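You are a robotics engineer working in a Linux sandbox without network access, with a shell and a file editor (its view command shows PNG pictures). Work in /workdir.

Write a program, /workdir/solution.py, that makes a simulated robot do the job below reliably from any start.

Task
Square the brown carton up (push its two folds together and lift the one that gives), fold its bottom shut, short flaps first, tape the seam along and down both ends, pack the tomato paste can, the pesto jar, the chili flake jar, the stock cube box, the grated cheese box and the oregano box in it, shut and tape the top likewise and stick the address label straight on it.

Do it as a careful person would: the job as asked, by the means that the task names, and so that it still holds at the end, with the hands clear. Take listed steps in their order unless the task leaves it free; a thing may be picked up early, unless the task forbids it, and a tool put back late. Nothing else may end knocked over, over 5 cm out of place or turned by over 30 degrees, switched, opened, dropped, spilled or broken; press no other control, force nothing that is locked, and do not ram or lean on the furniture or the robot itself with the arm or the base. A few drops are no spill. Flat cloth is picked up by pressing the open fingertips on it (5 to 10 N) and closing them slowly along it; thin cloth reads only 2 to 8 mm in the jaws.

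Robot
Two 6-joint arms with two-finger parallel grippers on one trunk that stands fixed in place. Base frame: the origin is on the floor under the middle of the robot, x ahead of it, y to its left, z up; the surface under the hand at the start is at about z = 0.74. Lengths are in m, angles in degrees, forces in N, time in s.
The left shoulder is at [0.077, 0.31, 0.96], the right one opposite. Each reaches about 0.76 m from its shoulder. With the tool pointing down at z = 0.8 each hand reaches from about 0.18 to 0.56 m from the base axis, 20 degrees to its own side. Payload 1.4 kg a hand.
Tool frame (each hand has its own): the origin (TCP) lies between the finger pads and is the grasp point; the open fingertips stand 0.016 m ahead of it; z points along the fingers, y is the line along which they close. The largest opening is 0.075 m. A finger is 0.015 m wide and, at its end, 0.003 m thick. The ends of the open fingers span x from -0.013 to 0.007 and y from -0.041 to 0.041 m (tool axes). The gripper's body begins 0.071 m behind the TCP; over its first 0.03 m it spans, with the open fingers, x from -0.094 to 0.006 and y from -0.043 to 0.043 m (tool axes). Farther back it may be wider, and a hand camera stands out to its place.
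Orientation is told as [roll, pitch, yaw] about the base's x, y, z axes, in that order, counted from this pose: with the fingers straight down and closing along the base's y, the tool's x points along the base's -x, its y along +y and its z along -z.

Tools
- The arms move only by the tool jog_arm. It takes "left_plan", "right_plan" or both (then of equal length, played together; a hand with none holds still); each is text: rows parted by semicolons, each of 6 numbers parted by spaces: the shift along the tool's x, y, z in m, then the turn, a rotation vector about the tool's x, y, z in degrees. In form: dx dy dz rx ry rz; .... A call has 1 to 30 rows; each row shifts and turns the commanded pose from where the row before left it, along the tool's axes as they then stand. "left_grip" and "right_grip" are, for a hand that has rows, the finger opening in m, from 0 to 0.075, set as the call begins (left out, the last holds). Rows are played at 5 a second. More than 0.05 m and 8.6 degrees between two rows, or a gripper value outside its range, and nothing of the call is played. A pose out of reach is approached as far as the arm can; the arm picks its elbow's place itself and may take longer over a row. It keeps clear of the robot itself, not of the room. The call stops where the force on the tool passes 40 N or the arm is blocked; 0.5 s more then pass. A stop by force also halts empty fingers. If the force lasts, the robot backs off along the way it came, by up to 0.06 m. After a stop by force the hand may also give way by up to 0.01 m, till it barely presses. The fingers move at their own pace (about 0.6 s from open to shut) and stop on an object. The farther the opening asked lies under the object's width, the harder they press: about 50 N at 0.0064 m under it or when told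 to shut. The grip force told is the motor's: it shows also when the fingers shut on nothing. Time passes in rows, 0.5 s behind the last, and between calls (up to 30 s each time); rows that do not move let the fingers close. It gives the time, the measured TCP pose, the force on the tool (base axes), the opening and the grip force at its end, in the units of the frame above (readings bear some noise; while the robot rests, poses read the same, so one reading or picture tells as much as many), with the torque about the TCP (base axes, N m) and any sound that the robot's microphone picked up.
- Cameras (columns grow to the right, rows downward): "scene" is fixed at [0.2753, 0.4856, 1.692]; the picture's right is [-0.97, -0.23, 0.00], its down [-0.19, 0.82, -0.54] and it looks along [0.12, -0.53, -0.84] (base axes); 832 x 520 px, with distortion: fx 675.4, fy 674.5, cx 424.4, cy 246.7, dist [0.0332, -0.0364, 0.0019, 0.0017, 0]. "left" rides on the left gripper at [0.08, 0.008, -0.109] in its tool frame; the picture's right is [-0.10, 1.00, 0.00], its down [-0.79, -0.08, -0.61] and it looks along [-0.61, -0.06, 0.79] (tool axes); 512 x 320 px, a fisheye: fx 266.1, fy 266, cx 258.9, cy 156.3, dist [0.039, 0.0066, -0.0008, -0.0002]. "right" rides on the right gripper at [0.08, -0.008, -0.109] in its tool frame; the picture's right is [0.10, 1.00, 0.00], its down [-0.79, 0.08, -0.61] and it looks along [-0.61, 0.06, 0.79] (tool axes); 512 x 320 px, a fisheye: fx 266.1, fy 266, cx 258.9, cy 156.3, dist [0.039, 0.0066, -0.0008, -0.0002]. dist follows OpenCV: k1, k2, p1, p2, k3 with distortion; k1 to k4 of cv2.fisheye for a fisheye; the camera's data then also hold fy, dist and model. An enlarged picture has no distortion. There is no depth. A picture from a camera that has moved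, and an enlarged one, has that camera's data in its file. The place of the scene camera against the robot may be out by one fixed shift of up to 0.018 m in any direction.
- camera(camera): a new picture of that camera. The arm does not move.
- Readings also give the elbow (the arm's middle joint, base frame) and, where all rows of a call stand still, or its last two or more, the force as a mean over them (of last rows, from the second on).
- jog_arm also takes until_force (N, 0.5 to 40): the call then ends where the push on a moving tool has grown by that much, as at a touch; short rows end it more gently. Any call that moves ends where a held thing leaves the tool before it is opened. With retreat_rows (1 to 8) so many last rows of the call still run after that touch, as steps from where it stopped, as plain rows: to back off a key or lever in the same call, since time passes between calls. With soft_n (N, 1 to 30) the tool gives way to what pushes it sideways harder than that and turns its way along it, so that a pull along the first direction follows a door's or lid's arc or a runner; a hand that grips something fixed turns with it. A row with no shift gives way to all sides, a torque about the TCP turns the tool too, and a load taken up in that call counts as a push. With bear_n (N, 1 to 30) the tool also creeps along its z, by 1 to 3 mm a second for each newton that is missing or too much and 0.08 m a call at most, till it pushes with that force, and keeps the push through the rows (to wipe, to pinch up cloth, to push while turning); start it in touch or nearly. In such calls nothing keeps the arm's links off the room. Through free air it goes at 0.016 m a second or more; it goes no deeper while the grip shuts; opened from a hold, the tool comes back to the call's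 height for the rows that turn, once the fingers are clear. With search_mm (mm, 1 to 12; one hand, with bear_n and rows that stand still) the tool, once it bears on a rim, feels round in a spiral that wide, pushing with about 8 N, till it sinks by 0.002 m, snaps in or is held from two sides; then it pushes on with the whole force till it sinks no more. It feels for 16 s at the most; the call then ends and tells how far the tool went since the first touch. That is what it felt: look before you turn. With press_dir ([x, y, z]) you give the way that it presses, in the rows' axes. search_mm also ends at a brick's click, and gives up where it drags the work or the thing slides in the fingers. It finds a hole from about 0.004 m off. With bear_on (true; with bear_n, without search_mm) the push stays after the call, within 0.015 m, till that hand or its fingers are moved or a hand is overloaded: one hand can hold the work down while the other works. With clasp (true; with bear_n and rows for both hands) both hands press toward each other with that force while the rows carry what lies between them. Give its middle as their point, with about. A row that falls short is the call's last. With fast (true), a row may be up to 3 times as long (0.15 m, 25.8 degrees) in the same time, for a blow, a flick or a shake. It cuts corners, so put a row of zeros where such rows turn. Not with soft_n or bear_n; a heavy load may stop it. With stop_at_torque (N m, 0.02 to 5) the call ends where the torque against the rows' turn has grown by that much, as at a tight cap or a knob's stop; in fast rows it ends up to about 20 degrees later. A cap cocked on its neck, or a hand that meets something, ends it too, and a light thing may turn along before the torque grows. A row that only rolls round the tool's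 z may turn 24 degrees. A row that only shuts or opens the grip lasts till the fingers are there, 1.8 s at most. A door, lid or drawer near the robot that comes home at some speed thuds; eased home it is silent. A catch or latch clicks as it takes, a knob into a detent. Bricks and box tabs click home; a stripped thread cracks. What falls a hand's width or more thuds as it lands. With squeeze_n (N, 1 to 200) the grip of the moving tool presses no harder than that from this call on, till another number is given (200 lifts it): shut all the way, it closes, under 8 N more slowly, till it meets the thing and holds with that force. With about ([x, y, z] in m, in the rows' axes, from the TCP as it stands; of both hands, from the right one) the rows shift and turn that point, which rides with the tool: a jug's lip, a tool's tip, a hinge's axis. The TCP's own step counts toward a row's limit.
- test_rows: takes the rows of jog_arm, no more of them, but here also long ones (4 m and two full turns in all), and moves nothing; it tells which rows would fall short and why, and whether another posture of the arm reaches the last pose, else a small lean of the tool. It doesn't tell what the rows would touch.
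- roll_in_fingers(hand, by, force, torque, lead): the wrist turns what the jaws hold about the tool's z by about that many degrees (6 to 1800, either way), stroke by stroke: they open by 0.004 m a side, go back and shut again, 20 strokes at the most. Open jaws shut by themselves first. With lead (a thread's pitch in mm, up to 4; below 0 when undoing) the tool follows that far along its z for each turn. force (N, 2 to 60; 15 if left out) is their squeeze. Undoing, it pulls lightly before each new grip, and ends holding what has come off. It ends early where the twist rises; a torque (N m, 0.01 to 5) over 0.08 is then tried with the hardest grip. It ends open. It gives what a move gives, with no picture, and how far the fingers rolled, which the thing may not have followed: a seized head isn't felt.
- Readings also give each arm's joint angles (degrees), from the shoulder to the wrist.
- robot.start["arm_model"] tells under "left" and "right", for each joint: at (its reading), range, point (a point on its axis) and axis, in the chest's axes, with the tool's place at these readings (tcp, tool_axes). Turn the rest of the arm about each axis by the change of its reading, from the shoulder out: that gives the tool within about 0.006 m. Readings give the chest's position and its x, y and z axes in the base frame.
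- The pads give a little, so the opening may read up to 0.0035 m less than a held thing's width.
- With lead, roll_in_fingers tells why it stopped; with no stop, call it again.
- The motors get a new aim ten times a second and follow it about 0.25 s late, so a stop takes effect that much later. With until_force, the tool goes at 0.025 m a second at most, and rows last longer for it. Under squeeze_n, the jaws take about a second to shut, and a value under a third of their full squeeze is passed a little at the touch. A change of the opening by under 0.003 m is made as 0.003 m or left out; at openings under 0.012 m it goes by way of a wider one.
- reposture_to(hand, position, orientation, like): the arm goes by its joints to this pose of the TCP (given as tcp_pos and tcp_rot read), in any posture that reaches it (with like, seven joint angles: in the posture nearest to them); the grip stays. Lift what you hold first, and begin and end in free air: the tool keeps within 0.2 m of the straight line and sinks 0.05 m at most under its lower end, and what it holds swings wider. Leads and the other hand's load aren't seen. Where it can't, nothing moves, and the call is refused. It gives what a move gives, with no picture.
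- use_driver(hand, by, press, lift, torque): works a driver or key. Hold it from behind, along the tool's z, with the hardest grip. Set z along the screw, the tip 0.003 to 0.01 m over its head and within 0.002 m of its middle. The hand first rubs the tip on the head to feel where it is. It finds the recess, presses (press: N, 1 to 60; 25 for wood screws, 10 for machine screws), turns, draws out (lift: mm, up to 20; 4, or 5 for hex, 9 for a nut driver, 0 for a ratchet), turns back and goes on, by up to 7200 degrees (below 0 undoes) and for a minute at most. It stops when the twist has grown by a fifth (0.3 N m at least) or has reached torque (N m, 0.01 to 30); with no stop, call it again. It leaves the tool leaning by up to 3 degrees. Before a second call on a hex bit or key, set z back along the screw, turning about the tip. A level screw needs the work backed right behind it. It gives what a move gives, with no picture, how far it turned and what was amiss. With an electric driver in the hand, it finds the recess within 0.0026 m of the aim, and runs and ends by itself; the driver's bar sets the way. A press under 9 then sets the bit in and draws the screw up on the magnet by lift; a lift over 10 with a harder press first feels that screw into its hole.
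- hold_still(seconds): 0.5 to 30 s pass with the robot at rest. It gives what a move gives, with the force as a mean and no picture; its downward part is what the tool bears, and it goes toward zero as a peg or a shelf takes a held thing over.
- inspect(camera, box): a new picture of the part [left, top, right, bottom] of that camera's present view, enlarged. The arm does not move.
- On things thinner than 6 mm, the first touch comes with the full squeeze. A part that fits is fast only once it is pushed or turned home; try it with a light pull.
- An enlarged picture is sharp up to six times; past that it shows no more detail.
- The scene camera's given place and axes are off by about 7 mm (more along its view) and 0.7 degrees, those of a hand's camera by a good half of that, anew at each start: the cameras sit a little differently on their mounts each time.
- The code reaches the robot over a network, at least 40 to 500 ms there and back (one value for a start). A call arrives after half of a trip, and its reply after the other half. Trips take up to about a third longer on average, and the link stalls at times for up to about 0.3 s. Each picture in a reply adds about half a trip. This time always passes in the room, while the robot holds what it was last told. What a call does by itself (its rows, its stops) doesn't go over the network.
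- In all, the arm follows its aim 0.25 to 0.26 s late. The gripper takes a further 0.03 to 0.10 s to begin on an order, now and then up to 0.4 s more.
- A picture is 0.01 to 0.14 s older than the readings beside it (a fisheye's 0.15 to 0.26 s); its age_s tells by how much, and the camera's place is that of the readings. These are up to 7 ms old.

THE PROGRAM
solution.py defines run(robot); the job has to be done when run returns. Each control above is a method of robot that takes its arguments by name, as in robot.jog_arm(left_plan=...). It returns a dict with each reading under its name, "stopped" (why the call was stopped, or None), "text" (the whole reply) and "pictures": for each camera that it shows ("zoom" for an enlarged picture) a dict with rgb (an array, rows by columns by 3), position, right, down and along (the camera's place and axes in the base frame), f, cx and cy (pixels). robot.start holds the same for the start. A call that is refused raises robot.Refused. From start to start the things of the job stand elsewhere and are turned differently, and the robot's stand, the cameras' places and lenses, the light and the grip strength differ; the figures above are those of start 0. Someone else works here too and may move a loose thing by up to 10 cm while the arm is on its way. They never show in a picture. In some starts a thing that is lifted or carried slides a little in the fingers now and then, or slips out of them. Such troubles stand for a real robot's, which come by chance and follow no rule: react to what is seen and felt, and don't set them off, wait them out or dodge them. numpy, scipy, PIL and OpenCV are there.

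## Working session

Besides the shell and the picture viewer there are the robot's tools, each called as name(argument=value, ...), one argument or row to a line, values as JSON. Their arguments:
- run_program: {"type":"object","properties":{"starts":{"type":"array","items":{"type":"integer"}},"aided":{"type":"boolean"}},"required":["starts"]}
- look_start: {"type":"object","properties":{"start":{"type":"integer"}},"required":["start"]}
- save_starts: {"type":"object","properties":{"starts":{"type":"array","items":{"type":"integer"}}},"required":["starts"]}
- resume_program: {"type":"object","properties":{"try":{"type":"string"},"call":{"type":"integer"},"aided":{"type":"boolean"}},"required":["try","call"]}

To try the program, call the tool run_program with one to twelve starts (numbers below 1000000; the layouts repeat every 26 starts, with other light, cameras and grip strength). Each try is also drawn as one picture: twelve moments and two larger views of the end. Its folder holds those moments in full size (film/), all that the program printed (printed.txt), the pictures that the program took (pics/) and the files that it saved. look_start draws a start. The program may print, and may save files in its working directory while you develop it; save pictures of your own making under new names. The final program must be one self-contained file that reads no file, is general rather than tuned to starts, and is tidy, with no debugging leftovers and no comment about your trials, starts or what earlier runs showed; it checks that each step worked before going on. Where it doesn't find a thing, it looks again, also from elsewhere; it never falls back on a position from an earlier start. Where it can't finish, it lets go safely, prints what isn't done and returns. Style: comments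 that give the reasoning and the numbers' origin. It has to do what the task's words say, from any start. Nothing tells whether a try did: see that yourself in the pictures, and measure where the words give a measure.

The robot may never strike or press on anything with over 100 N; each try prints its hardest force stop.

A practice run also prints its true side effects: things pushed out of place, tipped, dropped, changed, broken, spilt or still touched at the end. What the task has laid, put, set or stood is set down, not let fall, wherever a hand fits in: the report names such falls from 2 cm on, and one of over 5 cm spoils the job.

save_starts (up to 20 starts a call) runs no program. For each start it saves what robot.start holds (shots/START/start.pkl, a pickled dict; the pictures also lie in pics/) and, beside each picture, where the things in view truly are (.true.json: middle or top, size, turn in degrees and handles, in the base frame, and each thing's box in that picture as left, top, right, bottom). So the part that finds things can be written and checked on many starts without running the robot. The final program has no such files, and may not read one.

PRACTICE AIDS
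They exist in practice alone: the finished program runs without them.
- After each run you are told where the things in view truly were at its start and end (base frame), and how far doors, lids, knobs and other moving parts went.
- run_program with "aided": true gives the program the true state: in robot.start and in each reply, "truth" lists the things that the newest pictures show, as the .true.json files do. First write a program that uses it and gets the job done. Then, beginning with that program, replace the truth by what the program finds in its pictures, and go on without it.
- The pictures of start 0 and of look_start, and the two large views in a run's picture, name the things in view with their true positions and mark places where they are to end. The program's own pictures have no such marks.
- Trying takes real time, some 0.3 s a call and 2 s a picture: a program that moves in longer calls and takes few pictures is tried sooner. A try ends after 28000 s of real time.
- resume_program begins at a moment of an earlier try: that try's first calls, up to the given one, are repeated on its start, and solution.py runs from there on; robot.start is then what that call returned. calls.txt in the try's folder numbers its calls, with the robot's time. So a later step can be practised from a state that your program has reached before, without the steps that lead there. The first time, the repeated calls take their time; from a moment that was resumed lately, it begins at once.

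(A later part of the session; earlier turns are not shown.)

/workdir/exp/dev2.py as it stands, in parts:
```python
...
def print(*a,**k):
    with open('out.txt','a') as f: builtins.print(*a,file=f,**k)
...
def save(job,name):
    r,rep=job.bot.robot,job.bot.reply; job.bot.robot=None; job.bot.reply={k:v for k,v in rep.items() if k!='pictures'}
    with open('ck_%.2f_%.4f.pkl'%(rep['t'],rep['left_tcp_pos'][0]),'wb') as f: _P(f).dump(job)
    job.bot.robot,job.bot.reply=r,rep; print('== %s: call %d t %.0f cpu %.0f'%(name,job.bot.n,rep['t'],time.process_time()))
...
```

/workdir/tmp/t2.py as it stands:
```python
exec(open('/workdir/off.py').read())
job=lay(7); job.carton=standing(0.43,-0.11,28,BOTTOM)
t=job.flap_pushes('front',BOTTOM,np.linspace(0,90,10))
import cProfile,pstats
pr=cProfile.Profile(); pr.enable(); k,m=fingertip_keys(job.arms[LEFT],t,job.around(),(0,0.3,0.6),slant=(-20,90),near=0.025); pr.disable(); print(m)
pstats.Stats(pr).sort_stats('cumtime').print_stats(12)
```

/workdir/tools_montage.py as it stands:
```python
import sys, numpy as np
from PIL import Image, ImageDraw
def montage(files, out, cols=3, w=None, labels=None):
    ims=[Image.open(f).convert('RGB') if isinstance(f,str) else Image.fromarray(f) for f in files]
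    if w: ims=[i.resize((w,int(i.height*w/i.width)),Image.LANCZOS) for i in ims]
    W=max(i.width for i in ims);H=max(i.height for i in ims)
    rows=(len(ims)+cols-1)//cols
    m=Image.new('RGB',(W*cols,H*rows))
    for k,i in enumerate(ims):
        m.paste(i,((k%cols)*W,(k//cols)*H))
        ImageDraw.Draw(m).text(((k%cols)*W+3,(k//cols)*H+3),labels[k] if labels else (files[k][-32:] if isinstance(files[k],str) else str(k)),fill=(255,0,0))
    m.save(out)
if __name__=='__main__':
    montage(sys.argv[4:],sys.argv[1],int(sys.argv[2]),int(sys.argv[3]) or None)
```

run_program(
  starts=[200,201,202,203,204,205,206,207,208,209],
)

```text
start 200: the program ran to its end; ended at 1374 s after 703 calls; force stops 0; side effects: none; picture: runs/127_start200/film.png
truly, at the start (base frame, m): brown carton middle [0.463, 0.039, 0.742], turned -79.0 degrees; tomato paste can middle [0.367, 0.36, 0.78], turned -95.0 degrees; brown carton inside top [0.419, 0.031, 0.828], turned -79.0 degrees; pesto jar middle [0.465, 0.36, 0.782], turned -90.0 degrees; chili flake jar middle [0.563, 0.36, 0.784], turned -85.0 degrees; stock cube box middle [0.367, 0.26, 0.764], turned -91.0 degrees; grated cheese box middle [0.465, 0.26, 0.778], turned -86.0 degrees; oregano box middle [0.563, 0.26, 0.774], turned -92.0 degrees; address label middle [0.596, -0.344, 0.815], turned -62.0 degrees; brown carton front bottom flap middle [0.371, 0.022, 0.742], turned to 0.0 degrees (shut 90.0, open 0.0); brown carton left bottom flap middle [0.368, 0.057, 0.749], turned to 0.0 degrees (shut 90.0, open 0.0); brown carton back bottom flap middle [0.403, -0.145, 0.752], turned to 0.0 degrees (shut 90.0, open 0.0); brown carton left wall middle [0.457, 0.074, 0.749], turned to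 2.0 degrees (shut 90.0, open 0.0); brown carton back wall middle [0.495, -0.128, 0.752], turned to 178.0 degrees (shut 90.0, open 0.0); brown carton left top flap middle [0.545, 0.09, 0.749], turned to 0.0 degrees (shut 90.0, open 0.0); brown carton front top flap middle [0.555, 0.057, 0.742], turned to 0.0 degrees (shut 90.0, open 0.0)
truly, at the end (base frame, m): brown carton middle [0.623, -0.038, 0.792], turned -73.0 degrees; address label middle [0.497, -0.072, 0.845], turned 17.0 degrees; red tape gun middle [0.388, -0.47, 0.778], turned 89.0 degrees; packing board middle [0.383, -0.466, 0.744], turned -89.0 degrees; goods board middle [0.465, 0.31, 0.744], turned -90.0 degrees; label feeder middle [0.619, -0.332, 0.777], turned -62.0 degrees; brown carton right top flap middle [0.564, -0.136, 0.839], turned to 89.8 degrees (shut 90.0, open 0.0); brown carton right wall middle [0.576, -0.178, 0.792], turned to 91.3 degrees (shut 90.0, open 0.0)
truly, parts that move: brown carton front bottom flap turns from 90 (shut) to 0 (open) degrees: 0 at the start, 0 to 90.3 on the way, 90 at the end; brown carton left bottom flap turns from 90 (shut) to 0 (open) degrees: 0 at the start, -1.6 to 146 on the way, 89.7 at the end; brown carton back bottom flap turns from 90 (shut) to 0 (open) degrees: 0 at the start, 0 to 90.3 on the way, 90 at the end; brown carton left wall turns from 90 (shut) to 0 (open) degrees: 2 at the start, 2 to 135 on the way, 91.3 at the end; brown carton back wall turns from 90 (shut) to 0 (open) degrees: 178 at the start, 45 to 178 on the way, 88.7 at the end; brown carton left top flap turns from 90 (shut) to 0 (open) degrees: 0 at the start, -0.6 to 106.6 on the way, 89.8 at the end; brown carton front top flap turns from 90 (shut) to 0 (open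) degrees: 0 at the start, 0 to 90.3 on the way, 90.1 at the end; brown carton right bottom flap turns from 90 (shut) to 0 (open) degrees: -0 at the start, -1 to 146.9 on the way, 89.7 at the end

start 201: the program ran to its end; ended at 1548 s after 752 calls; force stops 0; side effects: none; picture: runs/127_start201/film.png
truly, at the start (base frame, m): brown carton middle [0.496, 0.062, 0.742], turned -89.0 degrees; tomato paste can middle [0.459, 0.366, 0.78], turned -96.0 degrees; brown carton inside top [0.451, 0.061, 0.828], turned -89.0 degrees; pesto jar middle [0.557, 0.363, 0.782], turned -91.0 degrees; chili flake jar middle [0.655, 0.361, 0.784], turned -86.0 degrees; stock cube box middle [0.456, 0.266, 0.764], turned -92.0 degrees; grated cheese box middle [0.554, 0.264, 0.778], turned -87.0 degrees; oregano box middle [0.652, 0.261, 0.774], turned -93.0 degrees; address label middle [0.634, -0.327, 0.815], turned -74.0 degrees; brown carton back bottom flap middle [0.405, -0.11, 0.752], turned to 0.0 degrees (shut 90.0, open 0.0); brown carton front bottom flap middle [0.402, 0.06, 0.742], turned to 0.0 degrees (shut 90.0, open 0.0); brown carton left bottom flap middle [0.405, 0.095, 0.749], turned to 0.0 degrees (shut 90.0, open 0.0); brown carton back wall middle [0.499, -0.108, 0.752], turned to 178.0 degrees (shut 90.0, open 0.0); brown carton left wall middle [0.495, 0.097, 0.749], turned to 2.0 degrees (shut 90.0, open 0.0); goods board middle [0.556, 0.313, 0.744], turned -91.0 degrees; brown carton back top flap middle [0.593, -0.106, 0.752], turned to 0.0 degrees (shut 90.0, open 0.0)
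truly, at the end (base frame, m): brown carton middle [0.588, -0.098, 0.792], turned -85.0 degrees; address label middle [0.462, -0.105, 0.845], turned 5.0 degrees; red tape gun middle [0.46, -0.434, 0.778], turned 93.0 degrees; packing board middle [0.463, -0.429, 0.744], turned -87.0 degrees; brown carton right top flap middle [0.507, -0.186, 0.839], turned to 89.7 degrees (shut 90.0, open 0.0); brown carton right wall middle [0.512, -0.229, 0.792], turned to 87.8 degrees (shut 90.0, open 0.0); brown carton back top flap middle [0.459, -0.114, 0.843], turned to 90.0 degrees (shut 90.0, open 0.0); goods board middle [0.556, 0.313, 0.744], turned -91.0 degrees; brown carton back wall middle [0.416, -0.118, 0.792], turned to 92.2 degrees (shut 90.0, open 0.0)
truly, parts that move: brown carton back bottom flap turns from 90 (shut) to 0 (open) degrees: 0 at the start, 0 to 90.3 on the way, 90 at the end; brown carton front bottom flap turns from 90 (shut) to 0 (open) degrees: 0 at the start, 0 to 90.3 on the way, 90 at the end; brown carton left bottom flap turns from 90 (shut) to 0 (open) degrees: 0 at the start, -1.3 to 148.5 on the way, 89.7 at the end; brown carton back wall turns from 90 (shut) to 0 (open) degrees: 178 at the start, 45 to 178 on the way, 92.2 at the end; brown carton left wall turns from 90 (shut) to 0 (open) degrees: 2 at the start, 2 to 135 on the way, 87.8 at the end; brown carton back top flap turns from 90 (shut) to 0 (open) degrees: 0 at the start, 0 to 90.3 on the way, 90 at the end; brown carton right bottom flap turns from 90 (shut) to 0 (open) degrees: -0 at the start, -1.5 to 145.1 on the way, 89.7 at the end; brown carton left top flap turns from 90 (shut) to 0 (open) degrees: 0 at the start, -1.3 to 106.6 on the way, 89.7 at the end

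start 202: the program ran to its end; ended at 1680 s after 877 calls; force stops 0; side effects: none; picture: runs/127_start202/film.png
truly, at the start (base frame, m): brown carton middle [0.438, -0.092, 0.742], turned -64.0 degrees; tomato paste can middle [0.361, 0.218, 0.78], turned -93.0 degrees; brown carton inside top [0.398, -0.112, 0.828], turned -64.0 degrees; pesto jar middle [0.459, 0.221, 0.782], turned -88.0 degrees; chili flake jar middle [0.557, 0.224, 0.784], turned -83.0 degrees; stock cube box middle [0.364, 0.118, 0.764], turned -89.0 degrees; grated cheese box middle [0.462, 0.121, 0.778], turned -84.0 degrees; oregano box middle [0.56, 0.124, 0.774], turned -90.0 degrees; address label middle [0.604, -0.494, 0.815], turned -112.0 degrees; brown carton left bottom flap middle [0.342, -0.1, 0.749], turned to 0.0 degrees (shut 90.0, open 0.0); brown carton front bottom flap middle [0.354, -0.133, 0.742], turned to 0.0 degrees (shut 90.0, open 0.0); brown carton left wall middle [0.423, -0.061, 0.749], turned to 2.0 degrees (shut 90.0, open 0.0); brown carton back bottom flap middle [0.428, -0.286, 0.752], turned to 0.0 degrees (shut 90.0, open 0.0); brown carton back wall middle [0.512, -0.245, 0.752], turned to 178.0 degrees (shut 90.0, open 0.0); brown carton left top flap middle [0.504, -0.022, 0.749], turned to 0.0 degrees (shut 90.0, open 0.0); brown carton front top flap middle [0.523, -0.051, 0.742], turned to 0.0 degrees (shut 90.0, open 0.0)
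truly, at the end (base frame, m): brown carton middle [0.606, -0.072, 0.792], turned -80.0 degrees; address label middle [0.48, -0.101, 0.845], turned 9.0 degrees; red tape gun middle [0.353, -0.631, 0.778], turned 93.0 degrees; packing board middle [0.351, -0.629, 0.744], turned -87.0 degrees; brown carton right top flap middle [0.534, -0.168, 0.839], turned to 89.8 degrees (shut 90.0, open 0.0); brown carton right wall middle [0.543, -0.211, 0.792], turned to 87.8 degrees (shut 90.0, open 0.0); brown carton back top flap middle [0.479, -0.102, 0.843], turned to 90.0 degrees (shut 90.0, open 0.0); goods board middle [0.461, 0.171, 0.744], turned -88.0 degrees; brown carton back wall middle [0.436, -0.11, 0.792], turned to 92.2 degrees (shut 90.0, open 0.0); blue t-shirt middle [0.647, 0.405, 0.784], its own corners (two of the hem, then the upper outer ends) [[0.759, 0.408, 0.743], [0.645, 0.405, 0.741], [0.747, 0.476, 0.741], [0.723, 0.345, 0.741]], the middle of its top edge [0.524, 0.436, 0.743], 12% lying open; label feeder middle [0.628, -0.504, 0.777], turned -112.0 degrees
truly, parts that move: brown carton left bottom flap turns from 90 (shut) to 0 (open) degrees: 0 at the start, -0.6 to 149.4 on the way, 89.7 at the end; brown carton front bottom flap turns from 90 (shut) to 0 (open) degrees: 0 at the start, 0 to 90.3 on the way, 90 at the end; brown carton left wall turns from 90 (shut) to 0 (open) degrees: 2 at the start, 2 to 135 on the way, 87.8 at the end; brown carton back bottom flap turns from 90 (shut) to 0 (open) degrees: 0 at the start, 0 to 90.3 on the way, 90 at the end; brown carton back wall turns from 90 (shut) to 0 (open) degrees: 178 at the start, 45 to 178 on the way, 92.2 at the end; brown carton left top flap turns from 90 (shut) to 0 (open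) degrees: 0 at the start, -0.7 to 106.6 on the way, 89.8 at the end; brown carton front top flap turns from 90 (shut) to 0 (open) degrees: 0 at the start, 0 to 90.3 on the way, 90.1 at the end; brown carton right bottom flap turns from 90 (shut) to 0 (open) degrees: -0 at the start, -1.8 to 147.6 on the way, 89.7 at the end

start 203: the program ran to its end; ended at 1687 s after 873 calls; force stops 2, the hardest at 41 N; side effects: none; picture: runs/127_start203/film.png
truly, at the start (base frame, m): brown carton middle [0.427, 0.019, 0.742], turned -86.0 degrees; tomato paste can middle [0.347, 0.319, 0.78], turned -94.0 degrees; brown carton inside top [0.382, 0.016, 0.828], turned -86.0 degrees; pesto jar middle [0.445, 0.32, 0.782], turned -89.0 degrees; chili flake jar middle [0.543, 0.321, 0.784], turned -84.0 degrees; stock cube box middle [0.348, 0.219, 0.764], turned -90.0 degrees; grated cheese box middle [0.446, 0.22, 0.778], turned -85.0 degrees; oregano box middle [0.544, 0.221, 0.774], turned -91.0 degrees; address label middle [0.542, -0.37, 0.815], turned -93.0 degrees; brown carton front bottom flap middle [0.333, 0.012, 0.742], turned to 0.0 degrees (shut 90.0, open 0.0); brown carton back bottom flap middle [0.346, -0.157, 0.752], turned to 0.0 degrees (shut 90.0, open 0.0); brown carton left bottom flap middle [0.334, 0.048, 0.749], turned to 0.0 degrees (shut 90.0, open 0.0); brown carton right bottom flap middle [0.352, -0.192, 0.745], turned to -0.0 degrees (shut 90.0, open 0.0); goods board middle [0.445, 0.27, 0.744], turned -89.0 degrees; brown carton left wall middle [0.424, 0.054, 0.749], turned to 2.0 degrees (shut 90.0, open 0.0); brown carton back wall middle [0.439, -0.15, 0.752], turned to 178.0 degrees (shut 90.0,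 open 0.0)
truly, at the end (base frame, m): brown carton middle [0.625, -0.06, 0.792], turned -73.0 degrees; address label middle [0.5, -0.105, 0.845], turned 17.0 degrees; red tape gun middle [0.383, -0.504, 0.778], turned 91.0 degrees; packing board middle [0.378, -0.502, 0.744], turned -88.0 degrees; goods board middle [0.445, 0.27, 0.744], turned -89.0 degrees; label feeder middle [0.568, -0.371, 0.777], turned -93.0 degrees; brown carton right top flap middle [0.564, -0.163, 0.839], turned to 89.8 degrees (shut 90.0, open 0.0); brown carton back top flap middle [0.501, -0.102, 0.843], turned to 90.1 degrees (shut 90.0, open 0.0); brown carton back wall middle [0.46, -0.115, 0.792], turned to 91.5 degrees (shut 90.0, open 0.0); brown carton right wall middle [0.577, -0.204, 0.792], turned to 88.5 degrees (shut 90.0, open 0.0); blue t-shirt middle [0.648, 0.504, 0.784], its own corners (two of the hem, then the upper outer ends) [[0.759, 0.508, 0.743], [0.645, 0.505, 0.741], [0.748, 0.575, 0.741], [0.723, 0.445, 0.741]], the middle of its top edge [0.525, 0.536, 0.743], 12% lying open
truly, parts that move: brown carton front bottom flap turns from 90 (shut) to 0 (open) degrees: 0 at the start, 0 to 90.3 on the way, 90.1 at the end; brown carton back bottom flap turns from 90 (shut) to 0 (open) degrees: 0 at the start, 0 to 90.3 on the way, 90 at the end; brown carton left bottom flap turns from 90 (shut) to 0 (open) degrees: 0 at the start, -1.3 to 148.5 on the way, 89.7 at the end; brown carton right bottom flap turns from 90 (shut) to 0 (open) degrees: -0 at the start, -0 to 145.9 on the way, 89.7 at the end; brown carton left wall turns from 90 (shut) to 0 (open) degrees: 2 at the start, 2 to 135 on the way, 88.5 at the end; brown carton back wall turns from 90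 (shut) to 0 (open) degrees: 178 at the start, 45 to 178 on the way, 91.5 at the end; brown carton right wall turns from 90 (shut) to 0 (open) degrees: 2 at the start, 2 to 135 on the way, 88.5 at the end; brown carton back top flap turns from 90 (shut) to 0 (open) degrees: 0 at the start, 0 to 90.3 on the way, 90.1 at the end

start 204: the program ran to its end; ended at 1430 s after 722 calls; force stops 1, the hardest at 40 N; side effects: none; picture: runs/127_start204/film.png
truly, at the start (base frame, m): brown carton middle [0.527, 0.022, 0.742], turned -102.0 degrees; tomato paste can middle [0.45, 0.368, 0.78], turned -95.0 degrees; brown carton inside top [0.483, 0.031, 0.828], turned -102.0 degrees; pesto jar middle [0.548, 0.369, 0.782], turned -90.0 degrees; chili flake jar middle [0.646, 0.37, 0.784], turned -85.0 degrees; stock cube box middle [0.451, 0.268, 0.764], turned -91.0 degrees; grated cheese box middle [0.549, 0.269, 0.778], turned -86.0 degrees; oregano box middle [0.647, 0.27, 0.774], turned -92.0 degrees; address label middle [0.624, -0.357, 0.815], turned -74.0 degrees; brown carton back bottom flap middle [0.399, -0.124, 0.752], turned to 0.0 degrees (shut 90.0, open 0.0); brown carton right bottom flap middle [0.395, -0.159, 0.745], turned to -0.0 degrees (shut 90.0, open 0.0); brown carton front bottom flap middle [0.435, 0.042, 0.742], turned to 0.0 degrees (shut 90.0, open 0.0); brown carton left bottom flap middle [0.447, 0.075, 0.749], turned to 0.0 degrees (shut 90.0, open 0.0); brown carton back wall middle [0.491, -0.144, 0.752], turned to 178.0 degrees (shut 90.0, open 0.0); brown carton left wall middle [0.535, 0.056, 0.749], turned to 2.0 degrees (shut 90.0, open 0.0); goods board middle [0.548, 0.319, 0.744], turned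 -90.0 degrees
truly, at the end (base frame, m): brown carton middle [0.62, -0.064, 0.792], turned -71.0 degrees; address label middle [0.497, -0.099, 0.845], turned 18.0 degrees; red tape gun middle [0.471, -0.468, 0.778], turned 85.0 degrees; packing board middle [0.468, -0.464, 0.744], turned -94.0 degrees; goods board middle [0.548, 0.319, 0.744], turned -90.0 degrees; brown carton right top flap middle [0.564, -0.164, 0.839], turned to 89.8 degrees (shut 90.0, open 0.0); brown carton back top flap middle [0.495, -0.102, 0.843], turned to 90.1 degrees (shut 90.0, open 0.0); brown carton back wall middle [0.455, -0.116, 0.792], turned to 88.7 degrees (shut 90.0, open 0.0); brown carton right wall middle [0.576, -0.205, 0.792], turned to 91.3 degrees (shut 90.0, open 0.0)
truly, parts that move: brown carton back bottom flap turns from 90 (shut) to 0 (open) degrees: 0 at the start, 0 to 90.3 on the way, 90 at the end; brown carton right bottom flap turns from 90 (shut) to 0 (open) degrees: -0 at the start, -0 to 147.1 on the way, 89.7 at the end; brown carton front bottom flap turns from 90 (shut) to 0 (open) degrees: 0 at the start, 0 to 90.3 on the way, 90 at the end; brown carton left bottom flap turns from 90 (shut) to 0 (open) degrees: 0 at the start, -1.9 to 144.7 on the way, 89.7 at the end; brown carton back wall turns from 90 (shut) to 0 (open) degrees: 178 at the start, 45 to 178 on the way, 88.7 at the end; brown carton left wall turns from 90 (shut) to 0 (open) degrees: 2 at the start, 2 to 135 on the way, 91.3 at the end; brown carton right wall turns from 90 (shut) to 0 (open) degrees: 2 at the start, 2 to 135 on the way, 91.3 at the end; brown carton left top flap turns from 90 (shut) to 0 (open) degrees: 0 at the start, 0 to 106.6 on the way, 89.8 at the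 end

start 205: the program ran to its end; ended at 1475 s after 751 calls; force stops 0; side effects: none; picture: runs/127_start205/film.png
truly, at the start (base frame, m): tomato paste can middle [0.462, 0.297, 0.78], turned 91.0 degrees; brown carton inside top [0.369, 0.09, 0.828], turned -108.0 degrees; pesto jar middle [0.364, 0.286, 0.782], turned 96.0 degrees; chili flake jar middle [0.267, 0.276, 0.784], turned 101.0 degrees; stock cube box middle [0.451, 0.396, 0.764], turned 95.0 degrees; grated cheese box middle [0.354, 0.386, 0.778], turned 100.0 degrees; oregano box middle [0.256, 0.375, 0.774], turned 94.0 degrees; address label middle [0.5, -0.342, 0.815], turned -70.0 degrees; brown carton back bottom flap middle [0.27, -0.056, 0.752], turned to 0.0 degrees (shut 90.0, open 0.0); brown carton right bottom flap middle [0.262, -0.091, 0.745], turned to -0.0 degrees (shut 90.0, open 0.0); brown carton back wall middle [0.359, -0.085, 0.752], turned to 178.0 degrees (shut 90.0, open 0.0); brown carton front bottom flap middle [0.322, 0.105, 0.742], turned to 0.0 degrees (shut 90.0, open 0.0); brown carton left bottom flap middle [0.337, 0.137, 0.749], turned to 0.0 degrees (shut 90.0, open 0.0); brown carton left wall middle [0.422, 0.11, 0.749], turned to 2.0 degrees (shut 90.0, open 0.0); brown carton back top flap middle [0.448, -0.114, 0.752], turned to 0.0 degrees (shut 90.0, open 0.0); brown carton front top flap middle [0.501, 0.047, 0.742], turned to 0.0 degrees (shut 90.0, open 0.0)
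truly, at the end (base frame, m): brown carton middle [0.614, -0.032, 0.792], turned -72.0 degrees; address label middle [0.489, -0.072, 0.845], turned 17.0 degrees; red tape gun middle [0.341, -0.482, 0.778], turned 90.0 degrees; packing board middle [0.338, -0.48, 0.744], turned -90.0 degrees; goods board middle [0.359, 0.336, 0.744], turned 96.0 degrees; label feeder middle [0.525, -0.333, 0.777], turned -70.0 degrees; red napkin middle [0.569, -0.559, 0.758], its own corners [[0.564, -0.644, 0.741], [0.482, -0.525, 0.741], [0.512, -0.513, 0.741], [0.668, -0.526, 0.741]], 29% lying open; blue t-shirt middle [0.598, 0.554, 0.784], its own corners (two of the hem, then the upper outer ends) [[0.709, 0.558, 0.743], [0.595, 0.555, 0.741], [0.698, 0.625, 0.741], [0.673, 0.495, 0.741]], the middle of its top edge [0.475, 0.586, 0.743], 12% lying open; brown carton right top flap middle [0.555, -0.134, 0.839], turned to 89.8 degrees (shut 90.0, open 0.0)
truly, parts that move: brown carton back bottom flap turns from 90 (shut) to 0 (open) degrees: 0 at the start, 0 to 90.3 on the way, 90 at the end; brown carton right bottom flap turns from 90 (shut) to 0 (open) degrees: -0 at the start, -1.5 to 147 on the way, 89.7 at the end; brown carton back wall turns from 90 (shut) to 0 (open) degrees: 178 at the start, 45 to 178 on the way, 90.8 at the end; brown carton front bottom flap turns from 90 (shut) to 0 (open) degrees: 0 at the start, 0 to 90.3 on the way, 90 at the end; brown carton left bottom flap turns from 90 (shut) to 0 (open) degrees: 0 at the start, -1.2 to 149.2 on the way, 89.7 at the end; brown carton left wall turns from 90 (shut) to 0 (open) degrees: 2 at the start, 2 to 135 on the way, 89.2 at the end; brown carton back top flap turns from 90 (shut) to 0 (open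) degrees: 0 at the start, 0 to 90.3 on the way, 90 at the end; brown carton front top flap turns from 90 (shut) to 0 (open) degrees: 0 at the start, 0 to 90.3 on the way, 90.1 at the end

start 206: the program ran to its end; ended at 1415 s after 740 calls; force stops 0; side effects: none; picture: runs/127_start206/film.png
truly, at the start (base frame, m): brown carton middle [0.39, 0.01, 0.742], turned -90.0 degrees; tomato paste can middle [0.317, 0.31, 0.78], turned -95.0 degrees; brown carton inside top [0.345, 0.01, 0.828], turned -90.0 degrees; pesto jar middle [0.415, 0.31, 0.782], turned -90.0 degrees; chili flake jar middle [0.513, 0.31, 0.784], turned -85.0 degrees; stock cube box middle [0.317, 0.21, 0.764], turned -91.0 degrees; grated cheese box middle [0.415, 0.21, 0.778], turned -86.0 degrees; oregano box middle [0.513, 0.21, 0.774], turned -92.0 degrees; address label middle [0.504, -0.395, 0.815], turned -90.0 degrees; brown carton front bottom flap middle [0.296, 0.01, 0.742], turned to 0.0 degrees (shut 90.0, open 0.0); brown carton left bottom flap middle [0.3, 0.045, 0.749], turned to 0.0 degrees (shut 90.0, open 0.0); goods board middle [0.415, 0.26, 0.744], turned -90.0 degrees; brown carton back bottom flap middle [0.296, -0.16, 0.752], turned to 0.0 degrees (shut 90.0, open 0.0); brown carton left wall middle [0.39, 0.045, 0.749], turned to 2.0 degrees (shut 90.0, open 0.0); brown carton back wall middle [0.39, -0.16, 0.752], turned to 178.0 degrees (shut 90.0, open 0.0); brown carton right bottom flap middle [0.3, -0.195, 0.745], turned to -0.0 degrees (shut 90.0, open 0.0)
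truly, at the end (base frame, m): brown carton middle [0.615, -0.068, 0.792], turned -72.0 degrees; address label middle [0.495, -0.104, 0.845], turned 18.0 degrees; red tape gun middle [0.325, -0.482, 0.778], turned 90.0 degrees; packing board middle [0.32, -0.485, 0.744], turned -90.0 degrees; label feeder middle [0.53, -0.395, 0.777], turned -90.0 degrees; goods board middle [0.415, 0.26, 0.744], turned -90.0 degrees; blue t-shirt middle [0.597, 0.505, 0.784], its own corners (two of the hem, then the upper outer ends) [[0.709, 0.508, 0.743], [0.595, 0.505, 0.741], [0.697, 0.576, 0.741], [0.673, 0.445, 0.741]], the middle of its top edge [0.474, 0.536, 0.743], 12% lying open; brown carton right top flap middle [0.556, -0.17, 0.839], turned to 89.8 degrees (shut 90.0, open 0.0); brown carton back top flap middle [0.491, -0.109, 0.843], turned to 90.1 degrees (shut 90.0, open 0.0); brown carton back wall middle [0.45, -0.122, 0.792], turned to 90.4 degrees (shut 90.0, open 0.0); brown carton right wall middle [0.569, -0.211, 0.792], turned to 89.6 degrees (shut 90.0, open 0.0); red napkin middle [0.569, -0.608, 0.758], its own corners [[0.564, -0.693, 0.741], [0.483, -0.575, 0.741], [0.512, -0.563, 0.741], [0.669, -0.575, 0.741]], 29% lying open
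truly, parts that move: brown carton front bottom flap turns from 90 (shut) to 0 (open) degrees: 0 at the start, 0 to 90.3 on the way, 90 at the end; brown carton left bottom flap turns from 90 (shut) to 0 (open) degrees: 0 at the start, -1.2 to 148.2 on the way, 89.7 at the end; brown carton back bottom flap turns from 90 (shut) to 0 (open) degrees: 0 at the start, 0 to 90.3 on the way, 90 at the end; brown carton left wall turns from 90 (shut) to 0 (open) degrees: 2 at the start, 2 to 98.8 on the way, 89.6 at the end; brown carton back wall turns from 90 (shut) to 0 (open) degrees: 178 at the start, 45 to 178 on the way, 90.4 at the end; brown carton right bottom flap turns from 90 (shut) to 0 (open) degrees: -0 at the start, -0 to 145.6 on the way, 89.7 at the end; brown carton right wall turns from 90 (shut) to 0 (open) degrees: 2 at the start, 2 to 135 on the way, 89.6 at the end; brown carton back top flap turns from 90 (shut) to 0 (open) degrees: 0 at the start, 0 to 90.3 on the way, 90.1 at the end

start 207: the program ran to its end; ended at 1519 s after 713 calls; force stops 0; side effects: none; picture: runs/127_start207/film.png
truly, at the start (base frame, m): brown carton middle [0.39, 0.01, 0.742], turned -90.0 degrees; tomato paste can middle [0.317, 0.31, 0.78], turned -95.0 degrees; brown carton inside top [0.345, 0.01, 0.828], turned -90.0 degrees; pesto jar middle [0.415, 0.31, 0.782], turned -90.0 degrees; chili flake jar middle [0.513, 0.31, 0.784], turned -85.0 degrees; stock cube box middle [0.317, 0.21, 0.764], turned -91.0 degrees; grated cheese box middle [0.415, 0.21, 0.778], turned -86.0 degrees; oregano box middle [0.513, 0.21, 0.774], turned -92.0 degrees; address label middle [0.504, -0.395, 0.815], turned -90.0 degrees; brown carton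 back bottom flap middle [0.296, -0.16, 0.752], turned to 0.0 degrees (shut 90.0, open 0.0); brown carton front bottom flap middle [0.296, 0.01, 0.742], turned to 0.0 degrees (shut 90.0, open 0.0); brown carton left bottom flap middle [0.3, 0.045, 0.749], turned to 0.0 degrees (shut 90.0, open 0.0); goods board middle [0.415, 0.26, 0.744], turned -90.0 degrees; brown carton right bottom flap middle [0.3, -0.195, 0.745], turned to -0.0 degrees (shut 90.0, open 0.0); brown carton back wall middle [0.39, -0.16, 0.752], turned to 178.0 degrees (shut 90.0, open 0.0); brown carton left wall middle [0.39, 0.045, 0.749], turned to 2.0 degrees (shut 90.0, open 0.0)
truly, at the end (base frame, m): brown carton middle [0.612, -0.063, 0.792], turned -72.0 degrees; address label middle [0.489, -0.1, 0.845], turned 19.0 degrees; red tape gun middle [0.32, -0.489, 0.778], turned 91.0 degrees; packing board middle [0.32, -0.485, 0.744], turned -90.0 degrees; label feeder middle [0.53, -0.395, 0.777], turned -90.0 degrees; goods board middle [0.415, 0.26, 0.744], turned -90.0 degrees; blue t-shirt middle [0.598, 0.504, 0.784], its own corners (two of the hem, then the upper outer ends) [[0.709, 0.508, 0.743], [0.595, 0.505, 0.741], [0.698, 0.575, 0.741], [0.673, 0.445, 0.741]], the middle of its top edge [0.475, 0.536, 0.743], 12% lying open; brown carton right top flap middle [0.554, -0.164, 0.839], turned to 89.8 degrees (shut 90.0, open 0.0); brown carton back top flap middle [0.487, -0.101, 0.843], turned to 90.0 degrees (shut 90.0, open 0.0); brown carton back wall middle [0.446, -0.114, 0.792], turned to 89.3 degrees (shut 90.0, open 0.0); brown carton right wall middle [0.566, -0.205, 0.792], turned to 90.7 degrees (shut 90.0, open 0.0); red napkin middle [0.569, -0.609, 0.758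], its own corners [[0.564, -0.694, 0.741], [0.482, -0.575, 0.741], [0.512, -0.563, 0.741], [0.668, -0.576, 0.741]], 29% lying open
truly, parts that move: brown carton back bottom flap turns from 90 (shut) to 0 (open) degrees: 0 at the start, -0.6 to 90.3 on the way, 90 at the end; brown carton front bottom flap turns from 90 (shut) to 0 (open) degrees: 0 at the start, -0.6 to 90.3 on the way, 90 at the end; brown carton left bottom flap turns from 90 (shut) to 0 (open) degrees: 0 at the start, -1.2 to 144.3 on the way, 89.7 at the end; brown carton right bottom flap turns from 90 (shut) to 0 (open) degrees: -0 at the start, -0.1 to 147.5 on the way, 89.7 at the end; brown carton back wall turns from 90 (shut) to 0 (open) degrees: 178 at the start, 45 to 178 on the way, 89.3 at the end; brown carton left wall turns from 90 (shut) to 0 (open) degrees: 2 at the start, 2 to 135 on the way, 90.7 at the end; brown carton right wall turns from 90 (shut) to 0 (open) degrees: 2 at the start, 2 to 135 on the way, 90.7 at the end; brown carton back top flap turns from 90 (shut) to 0 (open) degrees: 0 at the start, 0 to 90.3 on the way, 90 at the end

start 208: the program ran to its end; ended at 2006 s after 936 calls; force stops 1, the hardest at 42 N; side effects: none; picture: runs/127_start208/film.png
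truly, at the start (base frame, m): brown carton middle [0.395, -0.124, 0.742], turned -94.0 degrees; tomato paste can middle [0.365, 0.223, 0.78], turned -102.0 degrees; brown carton inside top [0.35, -0.121, 0.828], turned -94.0 degrees; pesto jar middle [0.462, 0.211, 0.782], turned -97.0 degrees; chili flake jar middle [0.56, 0.2, 0.784], turned -92.0 degrees; stock cube box middle [0.353, 0.123, 0.764], turned -98.0 degrees; grated cheese box middle [0.451, 0.112, 0.778], turned -93.0 degrees; oregano box middle [0.548, 0.1, 0.774], turned -99.0 degrees; address label middle [0.52, -0.493, 0.815], turned -86.0 degrees; brown carton front bottom flap middle [0.301, -0.118, 0.742], turned to 0.0 degrees (shut 90.0, open 0.0); brown carton back bottom flap middle [0.291, -0.288, 0.752], turned to 0.0 degrees (shut 90.0, open 0.0); brown carton left bottom flap middle [0.307, -0.083, 0.749], turned to 0.0 degrees (shut 90.0, open 0.0); brown carton back wall middle [0.385, -0.293, 0.752], turned to 178.0 degrees (shut 90.0, open 0.0); brown carton left wall middle [0.397, -0.089, 0.749], turned to 2.0 degrees (shut 90.0, open 0.0); brown carton front top flap middle [0.489, -0.129, 0.742], turned to 0.0 degrees (shut 90.0, open 0.0); brown carton left top flap middle [0.487, -0.094, 0.749], turned to 0.0 degrees (shut 90.0, open 0.0)
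truly, at the end (base frame, m): brown carton middle [0.579, -0.107, 0.792], turned -88.0 degrees; address label middle [0.446, -0.113, 0.845], turned 2.0 degrees; red tape gun middle [0.378, -0.609, 0.778], turned 90.0 degrees; packing board middle [0.378, -0.604, 0.744], turned -90.0 degrees; brown carton right top flap middle [0.494, -0.191, 0.839], turned to 89.8 degrees (shut 90.0, open 0.0); brown carton right wall middle [0.497, -0.235, 0.792], turned to 87.8 degrees (shut 90.0, open 0.0); label feeder middle [0.546, -0.492, 0.777], turned -86.0 degrees; brown carton back top flap middle [0.449, -0.117, 0.843], turned to 90.1 degrees (shut 90.0, open 0.0); brown carton back wall middle [0.406, -0.119, 0.792], turned to 92.2 degrees (shut 90.0, open 0.0); goods board middle [0.456, 0.162, 0.744], turned -97.0 degrees; blue t-shirt middle [0.648, 0.404, 0.784], its own corners (two of the hem, then the upper outer ends) [[0.759, 0.408, 0.743], [0.645, 0.405, 0.741], [0.748, 0.475, 0.741], [0.723, 0.345, 0.741]], the middle of its top edge [0.525, 0.436, 0.743], 12% lying open; brown carton front top flap middle [0.536, -0.108, 0.843], turned to 90.1 degrees (shut 90.0, open 0.0)
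truly, parts that move: brown carton front bottom flap turns from 90 (shut) to 0 (open) degrees: 0 at the start, 0 to 90.3 on the way, 90 at the end; brown carton back bottom flap turns from 90 (shut) to 0 (open) degrees: 0 at the start, 0 to 90.3 on the way, 90 at the end; brown carton left bottom flap turns from 90 (shut) to 0 (open) degrees: 0 at the start, -0.5 to 148.6 on the way, 89.7 at the end; brown carton back wall turns from 90 (shut) to 0 (open) degrees: 178 at the start, 45 to 178 on the way, 92.2 at the end; brown carton left wall turns from 90 (shut) to 0 (open) degrees: 2 at the start, 2 to 135.1 on the way, 87.8 at the end; brown carton front top flap turns from 90 (shut) to 0 (open) degrees: 0 at the start, 0 to 90.3 on the way, 90.1 at the end; brown carton left top flap turns from 90 (shut) to 0 (open) degrees: 0 at the start, -0.2 to 106.6 on the way, 89.8 at the end; brown carton back top flap turns from 90 (shut) to 0 (open) degrees: 0 at the start, 0 to 90.3 on the way, 90.1 at the end

start 209: the program ran to its end; ended at 1917 s after 941 calls; force stops 0; side effects: none; picture: runs/127_start209/film.png
truly, at the start (base frame, m): brown carton middle [0.462, -0.07, 0.742], turned -83.0 degrees; tomato paste can middle [0.405, 0.257, 0.78], turned -90.0 degrees; brown carton inside top [0.417, -0.075, 0.828], turned -83.0 degrees; pesto jar middle [0.503, 0.265, 0.782], turned -85.0 degrees; chili flake jar middle [0.6, 0.273, 0.784], turned -80.0 degrees; stock cube box middle [0.413, 0.157, 0.764], turned -86.0 degrees; grated cheese box middle [0.511, 0.165, 0.778], turned -81.0 degrees; oregano box middle [0.609, 0.173, 0.774], turned -87.0 degrees; address label middle [0.623, -0.432, 0.815], turned -55.0 degrees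; brown carton left bottom flap middle [0.368, -0.045, 0.749], turned to 0.0 degrees (shut 90.0, open 0.0); brown carton front bottom flap middle [0.369, -0.081, 0.742], turned to 0.0 degrees (shut 90.0, open 0.0); brown carton left wall middle [0.458, -0.035, 0.749], turned to 2.0 degrees (shut 90.0, open 0.0); brown carton back bottom flap middle [0.389, -0.25, 0.752], turned to 0.0 degrees (shut 90.0, open 0.0); brown carton right bottom flap middle [0.397, -0.284, 0.745], turned to -0.0 degrees (shut 90.0, open 0.0); brown carton back wall middle [0.482, -0.238, 0.752], turned to 178.0 degrees (shut 90.0, open 0.0); brown carton left top flap middle [0.547, -0.024, 0.749], turned to 0.0 degrees (shut 90.0, open 0.0)
truly, at the end (base frame, m): brown carton middle [0.611, -0.063, 0.792], turned -72.0 degrees; address label middle [0.485, -0.099, 0.845], turned 17.0 degrees; red tape gun middle [0.437, -0.586, 0.778], turned 101.0 degrees; packing board middle [0.434, -0.586, 0.744], turned -78.0 degrees; brown carton right top flap middle [0.552, -0.165, 0.839], turned to 89.8 degrees (shut 90.0, open 0.0); goods board middle [0.507, 0.215, 0.744], turned -85.0 degrees; brown carton back top flap middle [0.487, -0.104, 0.843], turned to 90.1 degrees (shut 90.0, open 0.0); brown carton back wall middle [0.446, -0.117, 0.792], turned to 90.6 degrees (shut 90.0, open 0.0); brown carton right wall middle [0.566, -0.206, 0.792], turned to 89.4 degrees (shut 90.0, open 0.0); label feeder middle [0.644, -0.417, 0.777], turned -55.0 degrees
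truly, parts that move: brown carton left bottom flap turns from 90 (shut) to 0 (open) degrees: 0 at the start, -1.1 to 146.4 on the way, 89.7 at the end; brown carton front bottom flap turns from 90 (shut) to 0 (open) degrees: 0 at the start, 0 to 90.3 on the way, 90 at the end; brown carton left wall turns from 90 (shut) to 0 (open) degrees: 2 at the start, 2 to 135 on the way, 89.4 at the end; brown carton back bottom flap turns from 90 (shut) to 0 (open) degrees: 0 at the start, 0 to 90.3 on the way, 90 at the end; brown carton right bottom flap turns from 90 (shut) to 0 (open) degrees: -0 at the start, -0.4 to 147.4 on the way, 89.7 at the end; brown carton back wall turns from 90 (shut) to 0 (open) degrees: 178 at the start, 45 to 178 on the way, 90.6 at the end; brown carton left top flap turns from 90 (shut) to 0 (open) degrees: 0 at the start, -0.4 to 106.6 on the way, 89.8 at the end; brown carton right wall turns from 90 (shut) to 0 (open) degrees: 2 at the start, 2 to 135 on the way, 89.4 at the end
```

```bash
cd /workdir; cp -r src tmp/src_127; for s in 200 201 202 203 204 205 206 207 208 209; do echo "== $s: $(grep -h 'All done\|Not done' runs/127_start$s/out.txt runs/127_start$s/printed.txt | head -1| cut -c1-100)"; grep -h "Backing off\|FAILED\|Looking again" runs/127_start$s/out.txt | sed 's/.*Backing off: //' | cut -c1-110; done; ls runs/127_start200 runs/127_start200/film
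```

```text
== 200: 
== 201: 
the chili flake jar is no longer where it was
== 202: 
stopped in row 19 (right hand): the arm was blocked; the commanded pose is now the measured one
the right hand is held up at [ 0.51 -0.2   0.86]
left hand out of reach, approached as far as the arm can
== 203: 
Looking again: no flat carton in view
the left hand is held up at [0.46 0.03 0.75]
stopped in row 3 (left hand): the force on the tool passed its limit at 41 N (the readings are from after the 
the left hand is held up at [0.47 0.03 0.75]
stopped in row 2 (left hand): the force on the tool passed its limit at 41 N (the readings are from after the 
the arms find no way to do it
stopped in row 12 (right hand): the arm was blocked (hand on something outside); the commanded pose is now the
== 204: 
== 205: 
the fingers did not close on the oregano box
== 206: 
Looking again: no flat carton in view
== 207: 
Looking again: no flat carton in view
== 208: 
stopped in row 2 (right hand): the force on the tool passed its limit at 42 N (the readings are from after the
the stock cube box is no longer where it was
the stock cube box is no longer where it was
stopped in row 5 (left hand): the held thing left the tool; the commanded pose is now the measured one
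the tomato paste can is not to be seen
== 209: 
stopped in row 10 (left hand): the held thing left the tool; the commanded pose is now the measured one
stopped in row 5 (left hand): the held thing left the tool; the commanded pose is now the measured one
runs/127_start200:
calls.txt
ck_107.00_0.3022.pkl
ck_1090.30_0.3425.pkl
ck_1280.80_0.2993.pkl
ck_1369.80_0.4521.pkl
ck_163.20_0.4071.pkl
ck_232.60_0.4033.pkl
ck_312.50_0.3495.pkl
ck_381.50_0.3972.pkl
ck_549.00_0.3014.pkl
ck_579.20_0.4578.pkl
ck_648.00_0.3598.pkl
ck_710.50_0.2957.pkl
ck_769.80_0.3136.pkl
ck_817.60_0.3687.pkl
ck_864.50_0.2725.pkl
ck_910.10_0.3211.pkl
ck_957.00_0.2964.pkl
ck_995.80_0.2781.pkl
film
film.png
out.txt
over_0341.pkl
over_0363.pkl
over_0393.pkl
over_0416.pkl
over_0439.pkl
over_0462.pkl
pics
printed.txt
solution.py
views_0073_carton.pkl
views_0106_carton.pkl
views_0120_carton.pkl
views_0142_carton.pkl
views_0158_carton.pkl
views_0180_carton.pkl
views_0267_carton.pkl
views_0290_carton.pkl
views_0322_carton.pkl
views_0341_over.pkl
views_0363_over.pkl
views_0366_carton.pkl
views_0368_carton.pkl
views_0393_over.pkl
views_0416_over.pkl
views_0439_over.pkl
views_0462_over.pkl
views_0493_carton.pkl
views_0509_carton.pkl
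views_0549_carton.pkl
views_0569_carton.pkl
views_0651_carton.pkl
views_0698_carton.pkl

runs/127_start200/film:
00_0s.png
01_38s.png
02_99s.png
03_154s.png
04_220s.png
05_318s.png
06_499s.png
07_690s.png
08_855s.png
09_1002s.png
10_1235s.png
11_1374s.png
```

```bash
cd /workdir && cat exp/t2.py; for s in 200 201 202 203 204 205 206 207 208 209; do echo "== $s: $(tail -2 runs/127_start$s/out.txt | tr '\n' ' '| cut -c1-150) | $(grep -h 'tape end' runs/127_start$s/out.txt | sed 's/.*tape end//' | tr '\n' ' ')"; done; python3 - <<'EOF'
from PIL import Image
import glob
ims=[]
for s in range(200,210):
    f=sorted(glob.glob('/workdir/runs/127_start%d/film/11_*.png'%s))[0]
    im=Image.open(f); 
    ims.append(im)
print(ims[0].size, Image.open('/workdir/runs/127_start200/film.png').size)
EOF
```

```text
@guarded
def run(robot): go_on(robot)
== 200: == 19 stick the label on: call 702 t 1370 cpu 93 END  |  1 (0.956)  1 (0.6)  1 (0.856)  1 (0.699) 
== 201: == 19 stick the label on: call 751 t 1543 cpu 107 END  |  1 (0.984)  1 (0.368)  1 (0.859)  1 (0.684) 
== 202: == 19 stick the label on: call 876 t 1674 cpu 109 END  |  1 (0.853)  1 (0.353)  3 (-0.0106,-0.011,-0.0271)  1 (0.845)  1 (0.492) 
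== 203: == 19 stick the label on: call 872 t 1684 cpu 259 END  |  1 (0.934)  1 (0.572)  1 (0.929)  1 (0.486) 
== 204: == 19 stick the label on: call 721 t 1426 cpu 97 END  |  1 (1.06)  1 (0.531)  1 (0.872)  1 (0.499) 
== 205: == 19 stick the label on: call 750 t 1471 cpu 107 END  |  1 (0.944)  1 (0.42)  1 (0.895)  1 (0.484) 
== 206: == 19 stick the label on: call 739 t 1411 cpu 110 END  |  1 (1.02)  1 (0.605)  1 (0.866)  1 (0.383) 
== 207: == 19 stick the label on: call 712 t 1515 cpu 103 END  |  1 (0.88)  1 (0.329)  1 (0.684)  3 (0.256,0.245,0.314) 
== 208: == 19 stick the label on: call 935 t 2000 cpu 197 END  |  1 (0.897)  1 (0.332)  1 (0.95)  1 (0.652) 
== 209: == 19 stick the label on: call 940 t 1912 cpu 148 END  |  1 (0.802)  3 (0.193,0.286,0.0718)  1 (0.831)  3 (0.299,0.25,0.265)  1 (0.862)  2 (0.274,0.389)  1 (0.799)  1 (0.485) 
(640, 400) (1280, 1000)
```

```bash
cd /workdir && cat > ends.py <<'EOF'
import sys,glob
from PIL import Image, ImageDraw
run=sys.argv[1]; ds=sorted(glob.glob('/workdir/runs/%s_start*'%run))
W,H=320,200
m=Image.new('RGB',(W*4,H*((2*len(ds)+3)//4)))
for i,d in enumerate(ds):
    im=Image.open(d+'/film.png')
    for k in range(2):
        c=im.crop((640*k,600,640*k+640,1000)).resize((W,H)); ImageDraw.Draw(c).text((2,2),d[-3:],fill='yellow')
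        j=2*i+k; m.paste(c,(j%4*W,j//4*H))
m.save('/workdir/tmp/m.png')
EOF
python3 - <<'EOF'
from PIL import Image
Image.open('/workdir/runs/127_start209/film.png').crop((0,600,1280,1000)).save('/workdir/tmp/m.png')
EOF
grep -n "tape\|==" runs/127_start209/out.txt | cut -c1-200 | sed -n 5,40p
```

```text
29:== 5 fold the long bottom flaps: call 168 t 389 cpu 49
30:[tape 68][glance 67 67 d-2,2][tape 71]189 tape (0.45,-0.123,34.9) 1
34:273 tape end 1 (0.802)
35:280 tape end 3 (0.193,0.286,0.0718)
36:283 tape end 1 (0.831)
37:290 tape end 3 (0.299,0.25,0.265)
38:[tape 69]296 tape (0.453,-0.126,35) 1
42:380 tape end 1 (0.862)
43:385 tape end 2 (0.274,0.389)
44:== 6 tape the bottom: call 386 t 789 cpu 61
49:== 7 lay it on its back: call 403 t 819 cpu 63
58:== 8 stand it on its bottom: call 435 t 893 cpu 67
66:== fall: call 483 t 999 cpu 74
77:[glance 70 72 d-2,2]== 9 pack the stock cube box: call 506 t 1076 cpu 107
82:[glance 47 46 d1,-1]== 10 pack the grated cheese box: call 528 t 1122 cpu 110
87:[glance 24 25 d-1,-1]== 11 pack the tomato paste can: call 552 t 1173 cpu 113
92:[glance 11 11 d5,3]== 12 pack the pesto jar: call 574 t 1215 cpu 115
100:[glance 20 20 d1,-1]== 13 pack the oregano box: call 614 t 1285 cpu 118
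109:== fall: call 652 t 1353 cpu 120
118:[glance 68 67 d-1,1]== 14 pack the chili flake jar: call 692 t 1433 cpu 130
121:== 15 fold the short top flaps: call 714 t 1478 cpu 132
128:== 16 fold the long top flaps: call 769 t 1584 cpu 140
129:[tape 57]773 tape (0.417,-0.0627,17.8) -3.12
133:789 tape (0.531,-0.0883,17.5) 1
137:873 tape end 1 (0.799)
138:876 tape end 1 (0.485)
139:== 17 tape the top: call 877 t 1782 cpu 146
140:[tape 62][glance 72 72 d0,0]== 18 put the tape gun back: call 895 t 1816 cpu 146
145:== 19 stick the label on: call 940 t 1912 cpu 148
```

View /workdir/tmp/m.png

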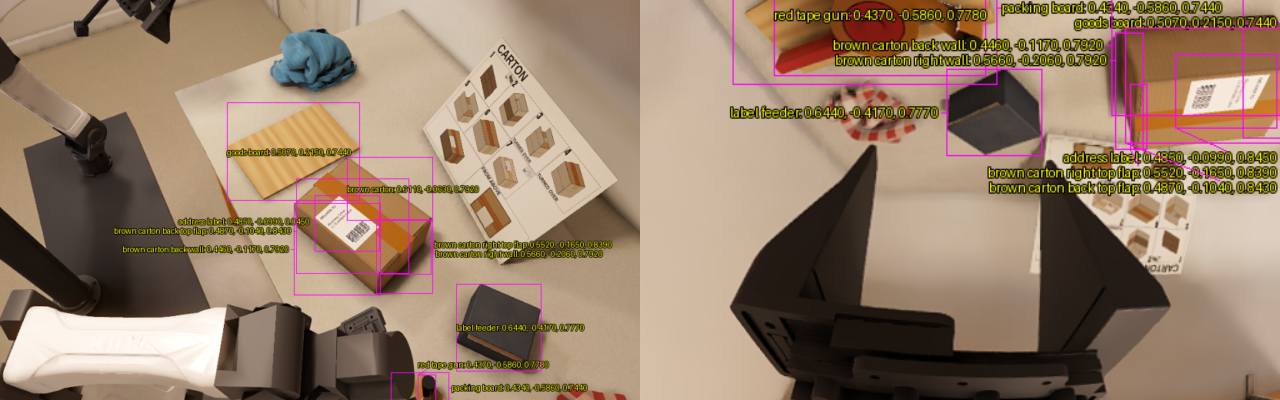

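```bash
cd /workdir && grep -n "def show" -A16 dev.py | head -30; grep -h "tape end" runs/127_start207/out.txt runs/127_start202/out.txt runs/127_start201/out.txt | tr '\n' ';'; sed -n '/== 16/,/== 17/p' runs/127_start202/out.txt | cut -c1-330
```

```text
53:def show(run,calls,cols=3,scale=1):
54-    P=pics(run); sheet([cv2.resize(np.array(Image.open(P[c]).convert('RGB')),None,fx=scale,fy=scale,interpolation=cv2.INTER_AREA if scale<1 else cv2.INTER_CUBIC) for c in calls],cols)
277 tape end 1 (0.88);280 tape end 1 (0.329);659 tape end 1 (0.684);666 tape end 3 (0.256,0.245,0.314);286 tape end 1 (0.853);289 tape end 1 (0.353);704 tape end 3 (-0.0106,-0.011,-0.0271);809 tape end 1 (0.845);812 tape end 1 (0.492);266 tape end 1 (0.984);269 tape end 1 (0.368);702 tape end 1 (0.859);705 tape end 1 (0.684);== 16 fold the long top flaps: call 577 t 1137 cpu 91
[tape 69]581 tape (0.422,-0.103,16.1) -2.64
581 slide (0.502,-0.12,6) 0.95
585 felt {0.000687 -0.00253}
596 LOOK87 120,120,122 k3 500,-121,4 sh87 90,90,90,90/54,90,52,89 
596 tape (0.5,-0.121,4.25) 0.95
598 hold (1.68,6.51,2.51)
598 hold (1.68,6.51,2.51)
[glance 68 68 d0,-2]   STOP 607 stopped in row 19 (right hand): the arm was blocked; the commanded pos
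     r 19 rows; aims -13,-5,143,-57,73,0 -12,2,147,-70,73,4 -12,8,151,-83,74,8 read -13,8,0,150,-74,73,8 tcp 498,-345,991 F 0,-1,-3 from -55,58,52,63,89,29
Backing off: stopped in row 19 (right hand): the arm was blocked; the commanded pose is now the measured one
629 LOOK80 93,34,93 k3 503,-120,4 sh86 90,90,90,90/54,87,49,86 
[tape 68]633 tape (0.503,-0.12,4.09) 0.95
635 hold (13.7,-7.39,23.1)
636 hold (15.5,-6.88,18.7)
[glance 68 68 d2,0][glance gun 43 d0,0]Backing off: the right hand is held up at [ 0.51 -0.2   0.86]
<671 snap>682 LOOK80 62,62,-18 k3 500,-117,4 sh87 90,90,90,90/90,90,90,90 
   ! 687 left hand out of reach, approached as far as the arm can row 2 (row 2: joint 6 at its end (1 is at the shoulder); short by 0.004 m and 1.0 degrees)
     l 4 rows; aims 2,60,75,58,19,82 0,55,91,36,16,89 read 37,51,0,65,24,68,-26 tcp 503,-90,861 F -2,2,5 from 2,60,75,58,19,82
Backing off: left hand out of reach, approached as far as the arm can
698 LOOK84 80,80 k3 501,-118,4 sh88 90,90,90,90/90,90,90,90 
704 tape end 3 (-0.0106,-0.011,-0.0271)
[tape 62]709 tape (0.501,-0.118,4.03) 0.1
709 slide (0.542,-0.09,18) 0.863
714 felt {-0.000469 -0.00453}
725 LOOK89 72,72,79 k3 524,-90,11 sh88 90,90,90,90/90,90,90,90 
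725 tape (0.524,-0.0901,10.7) 0.979
727 hold (-12.5,14.7,-3.84)
727 hold (-12.5,14.7,-3.84)
[glance 75 75 d0,0][glance gun 1 d0,0][glance gun 2 d0,0][glance gun 1 d0,0][glance gun 2 d0,0]<796 snap>807 LOOK86 68,68,69 k3 523,-91,11 sh87 90,90,90,90/90,90,90,90 
809 tape end 1 (0.845)
812 tape end 1 (0.492)
== 17 tape the top: call 813 t 1549 cpu 106
```

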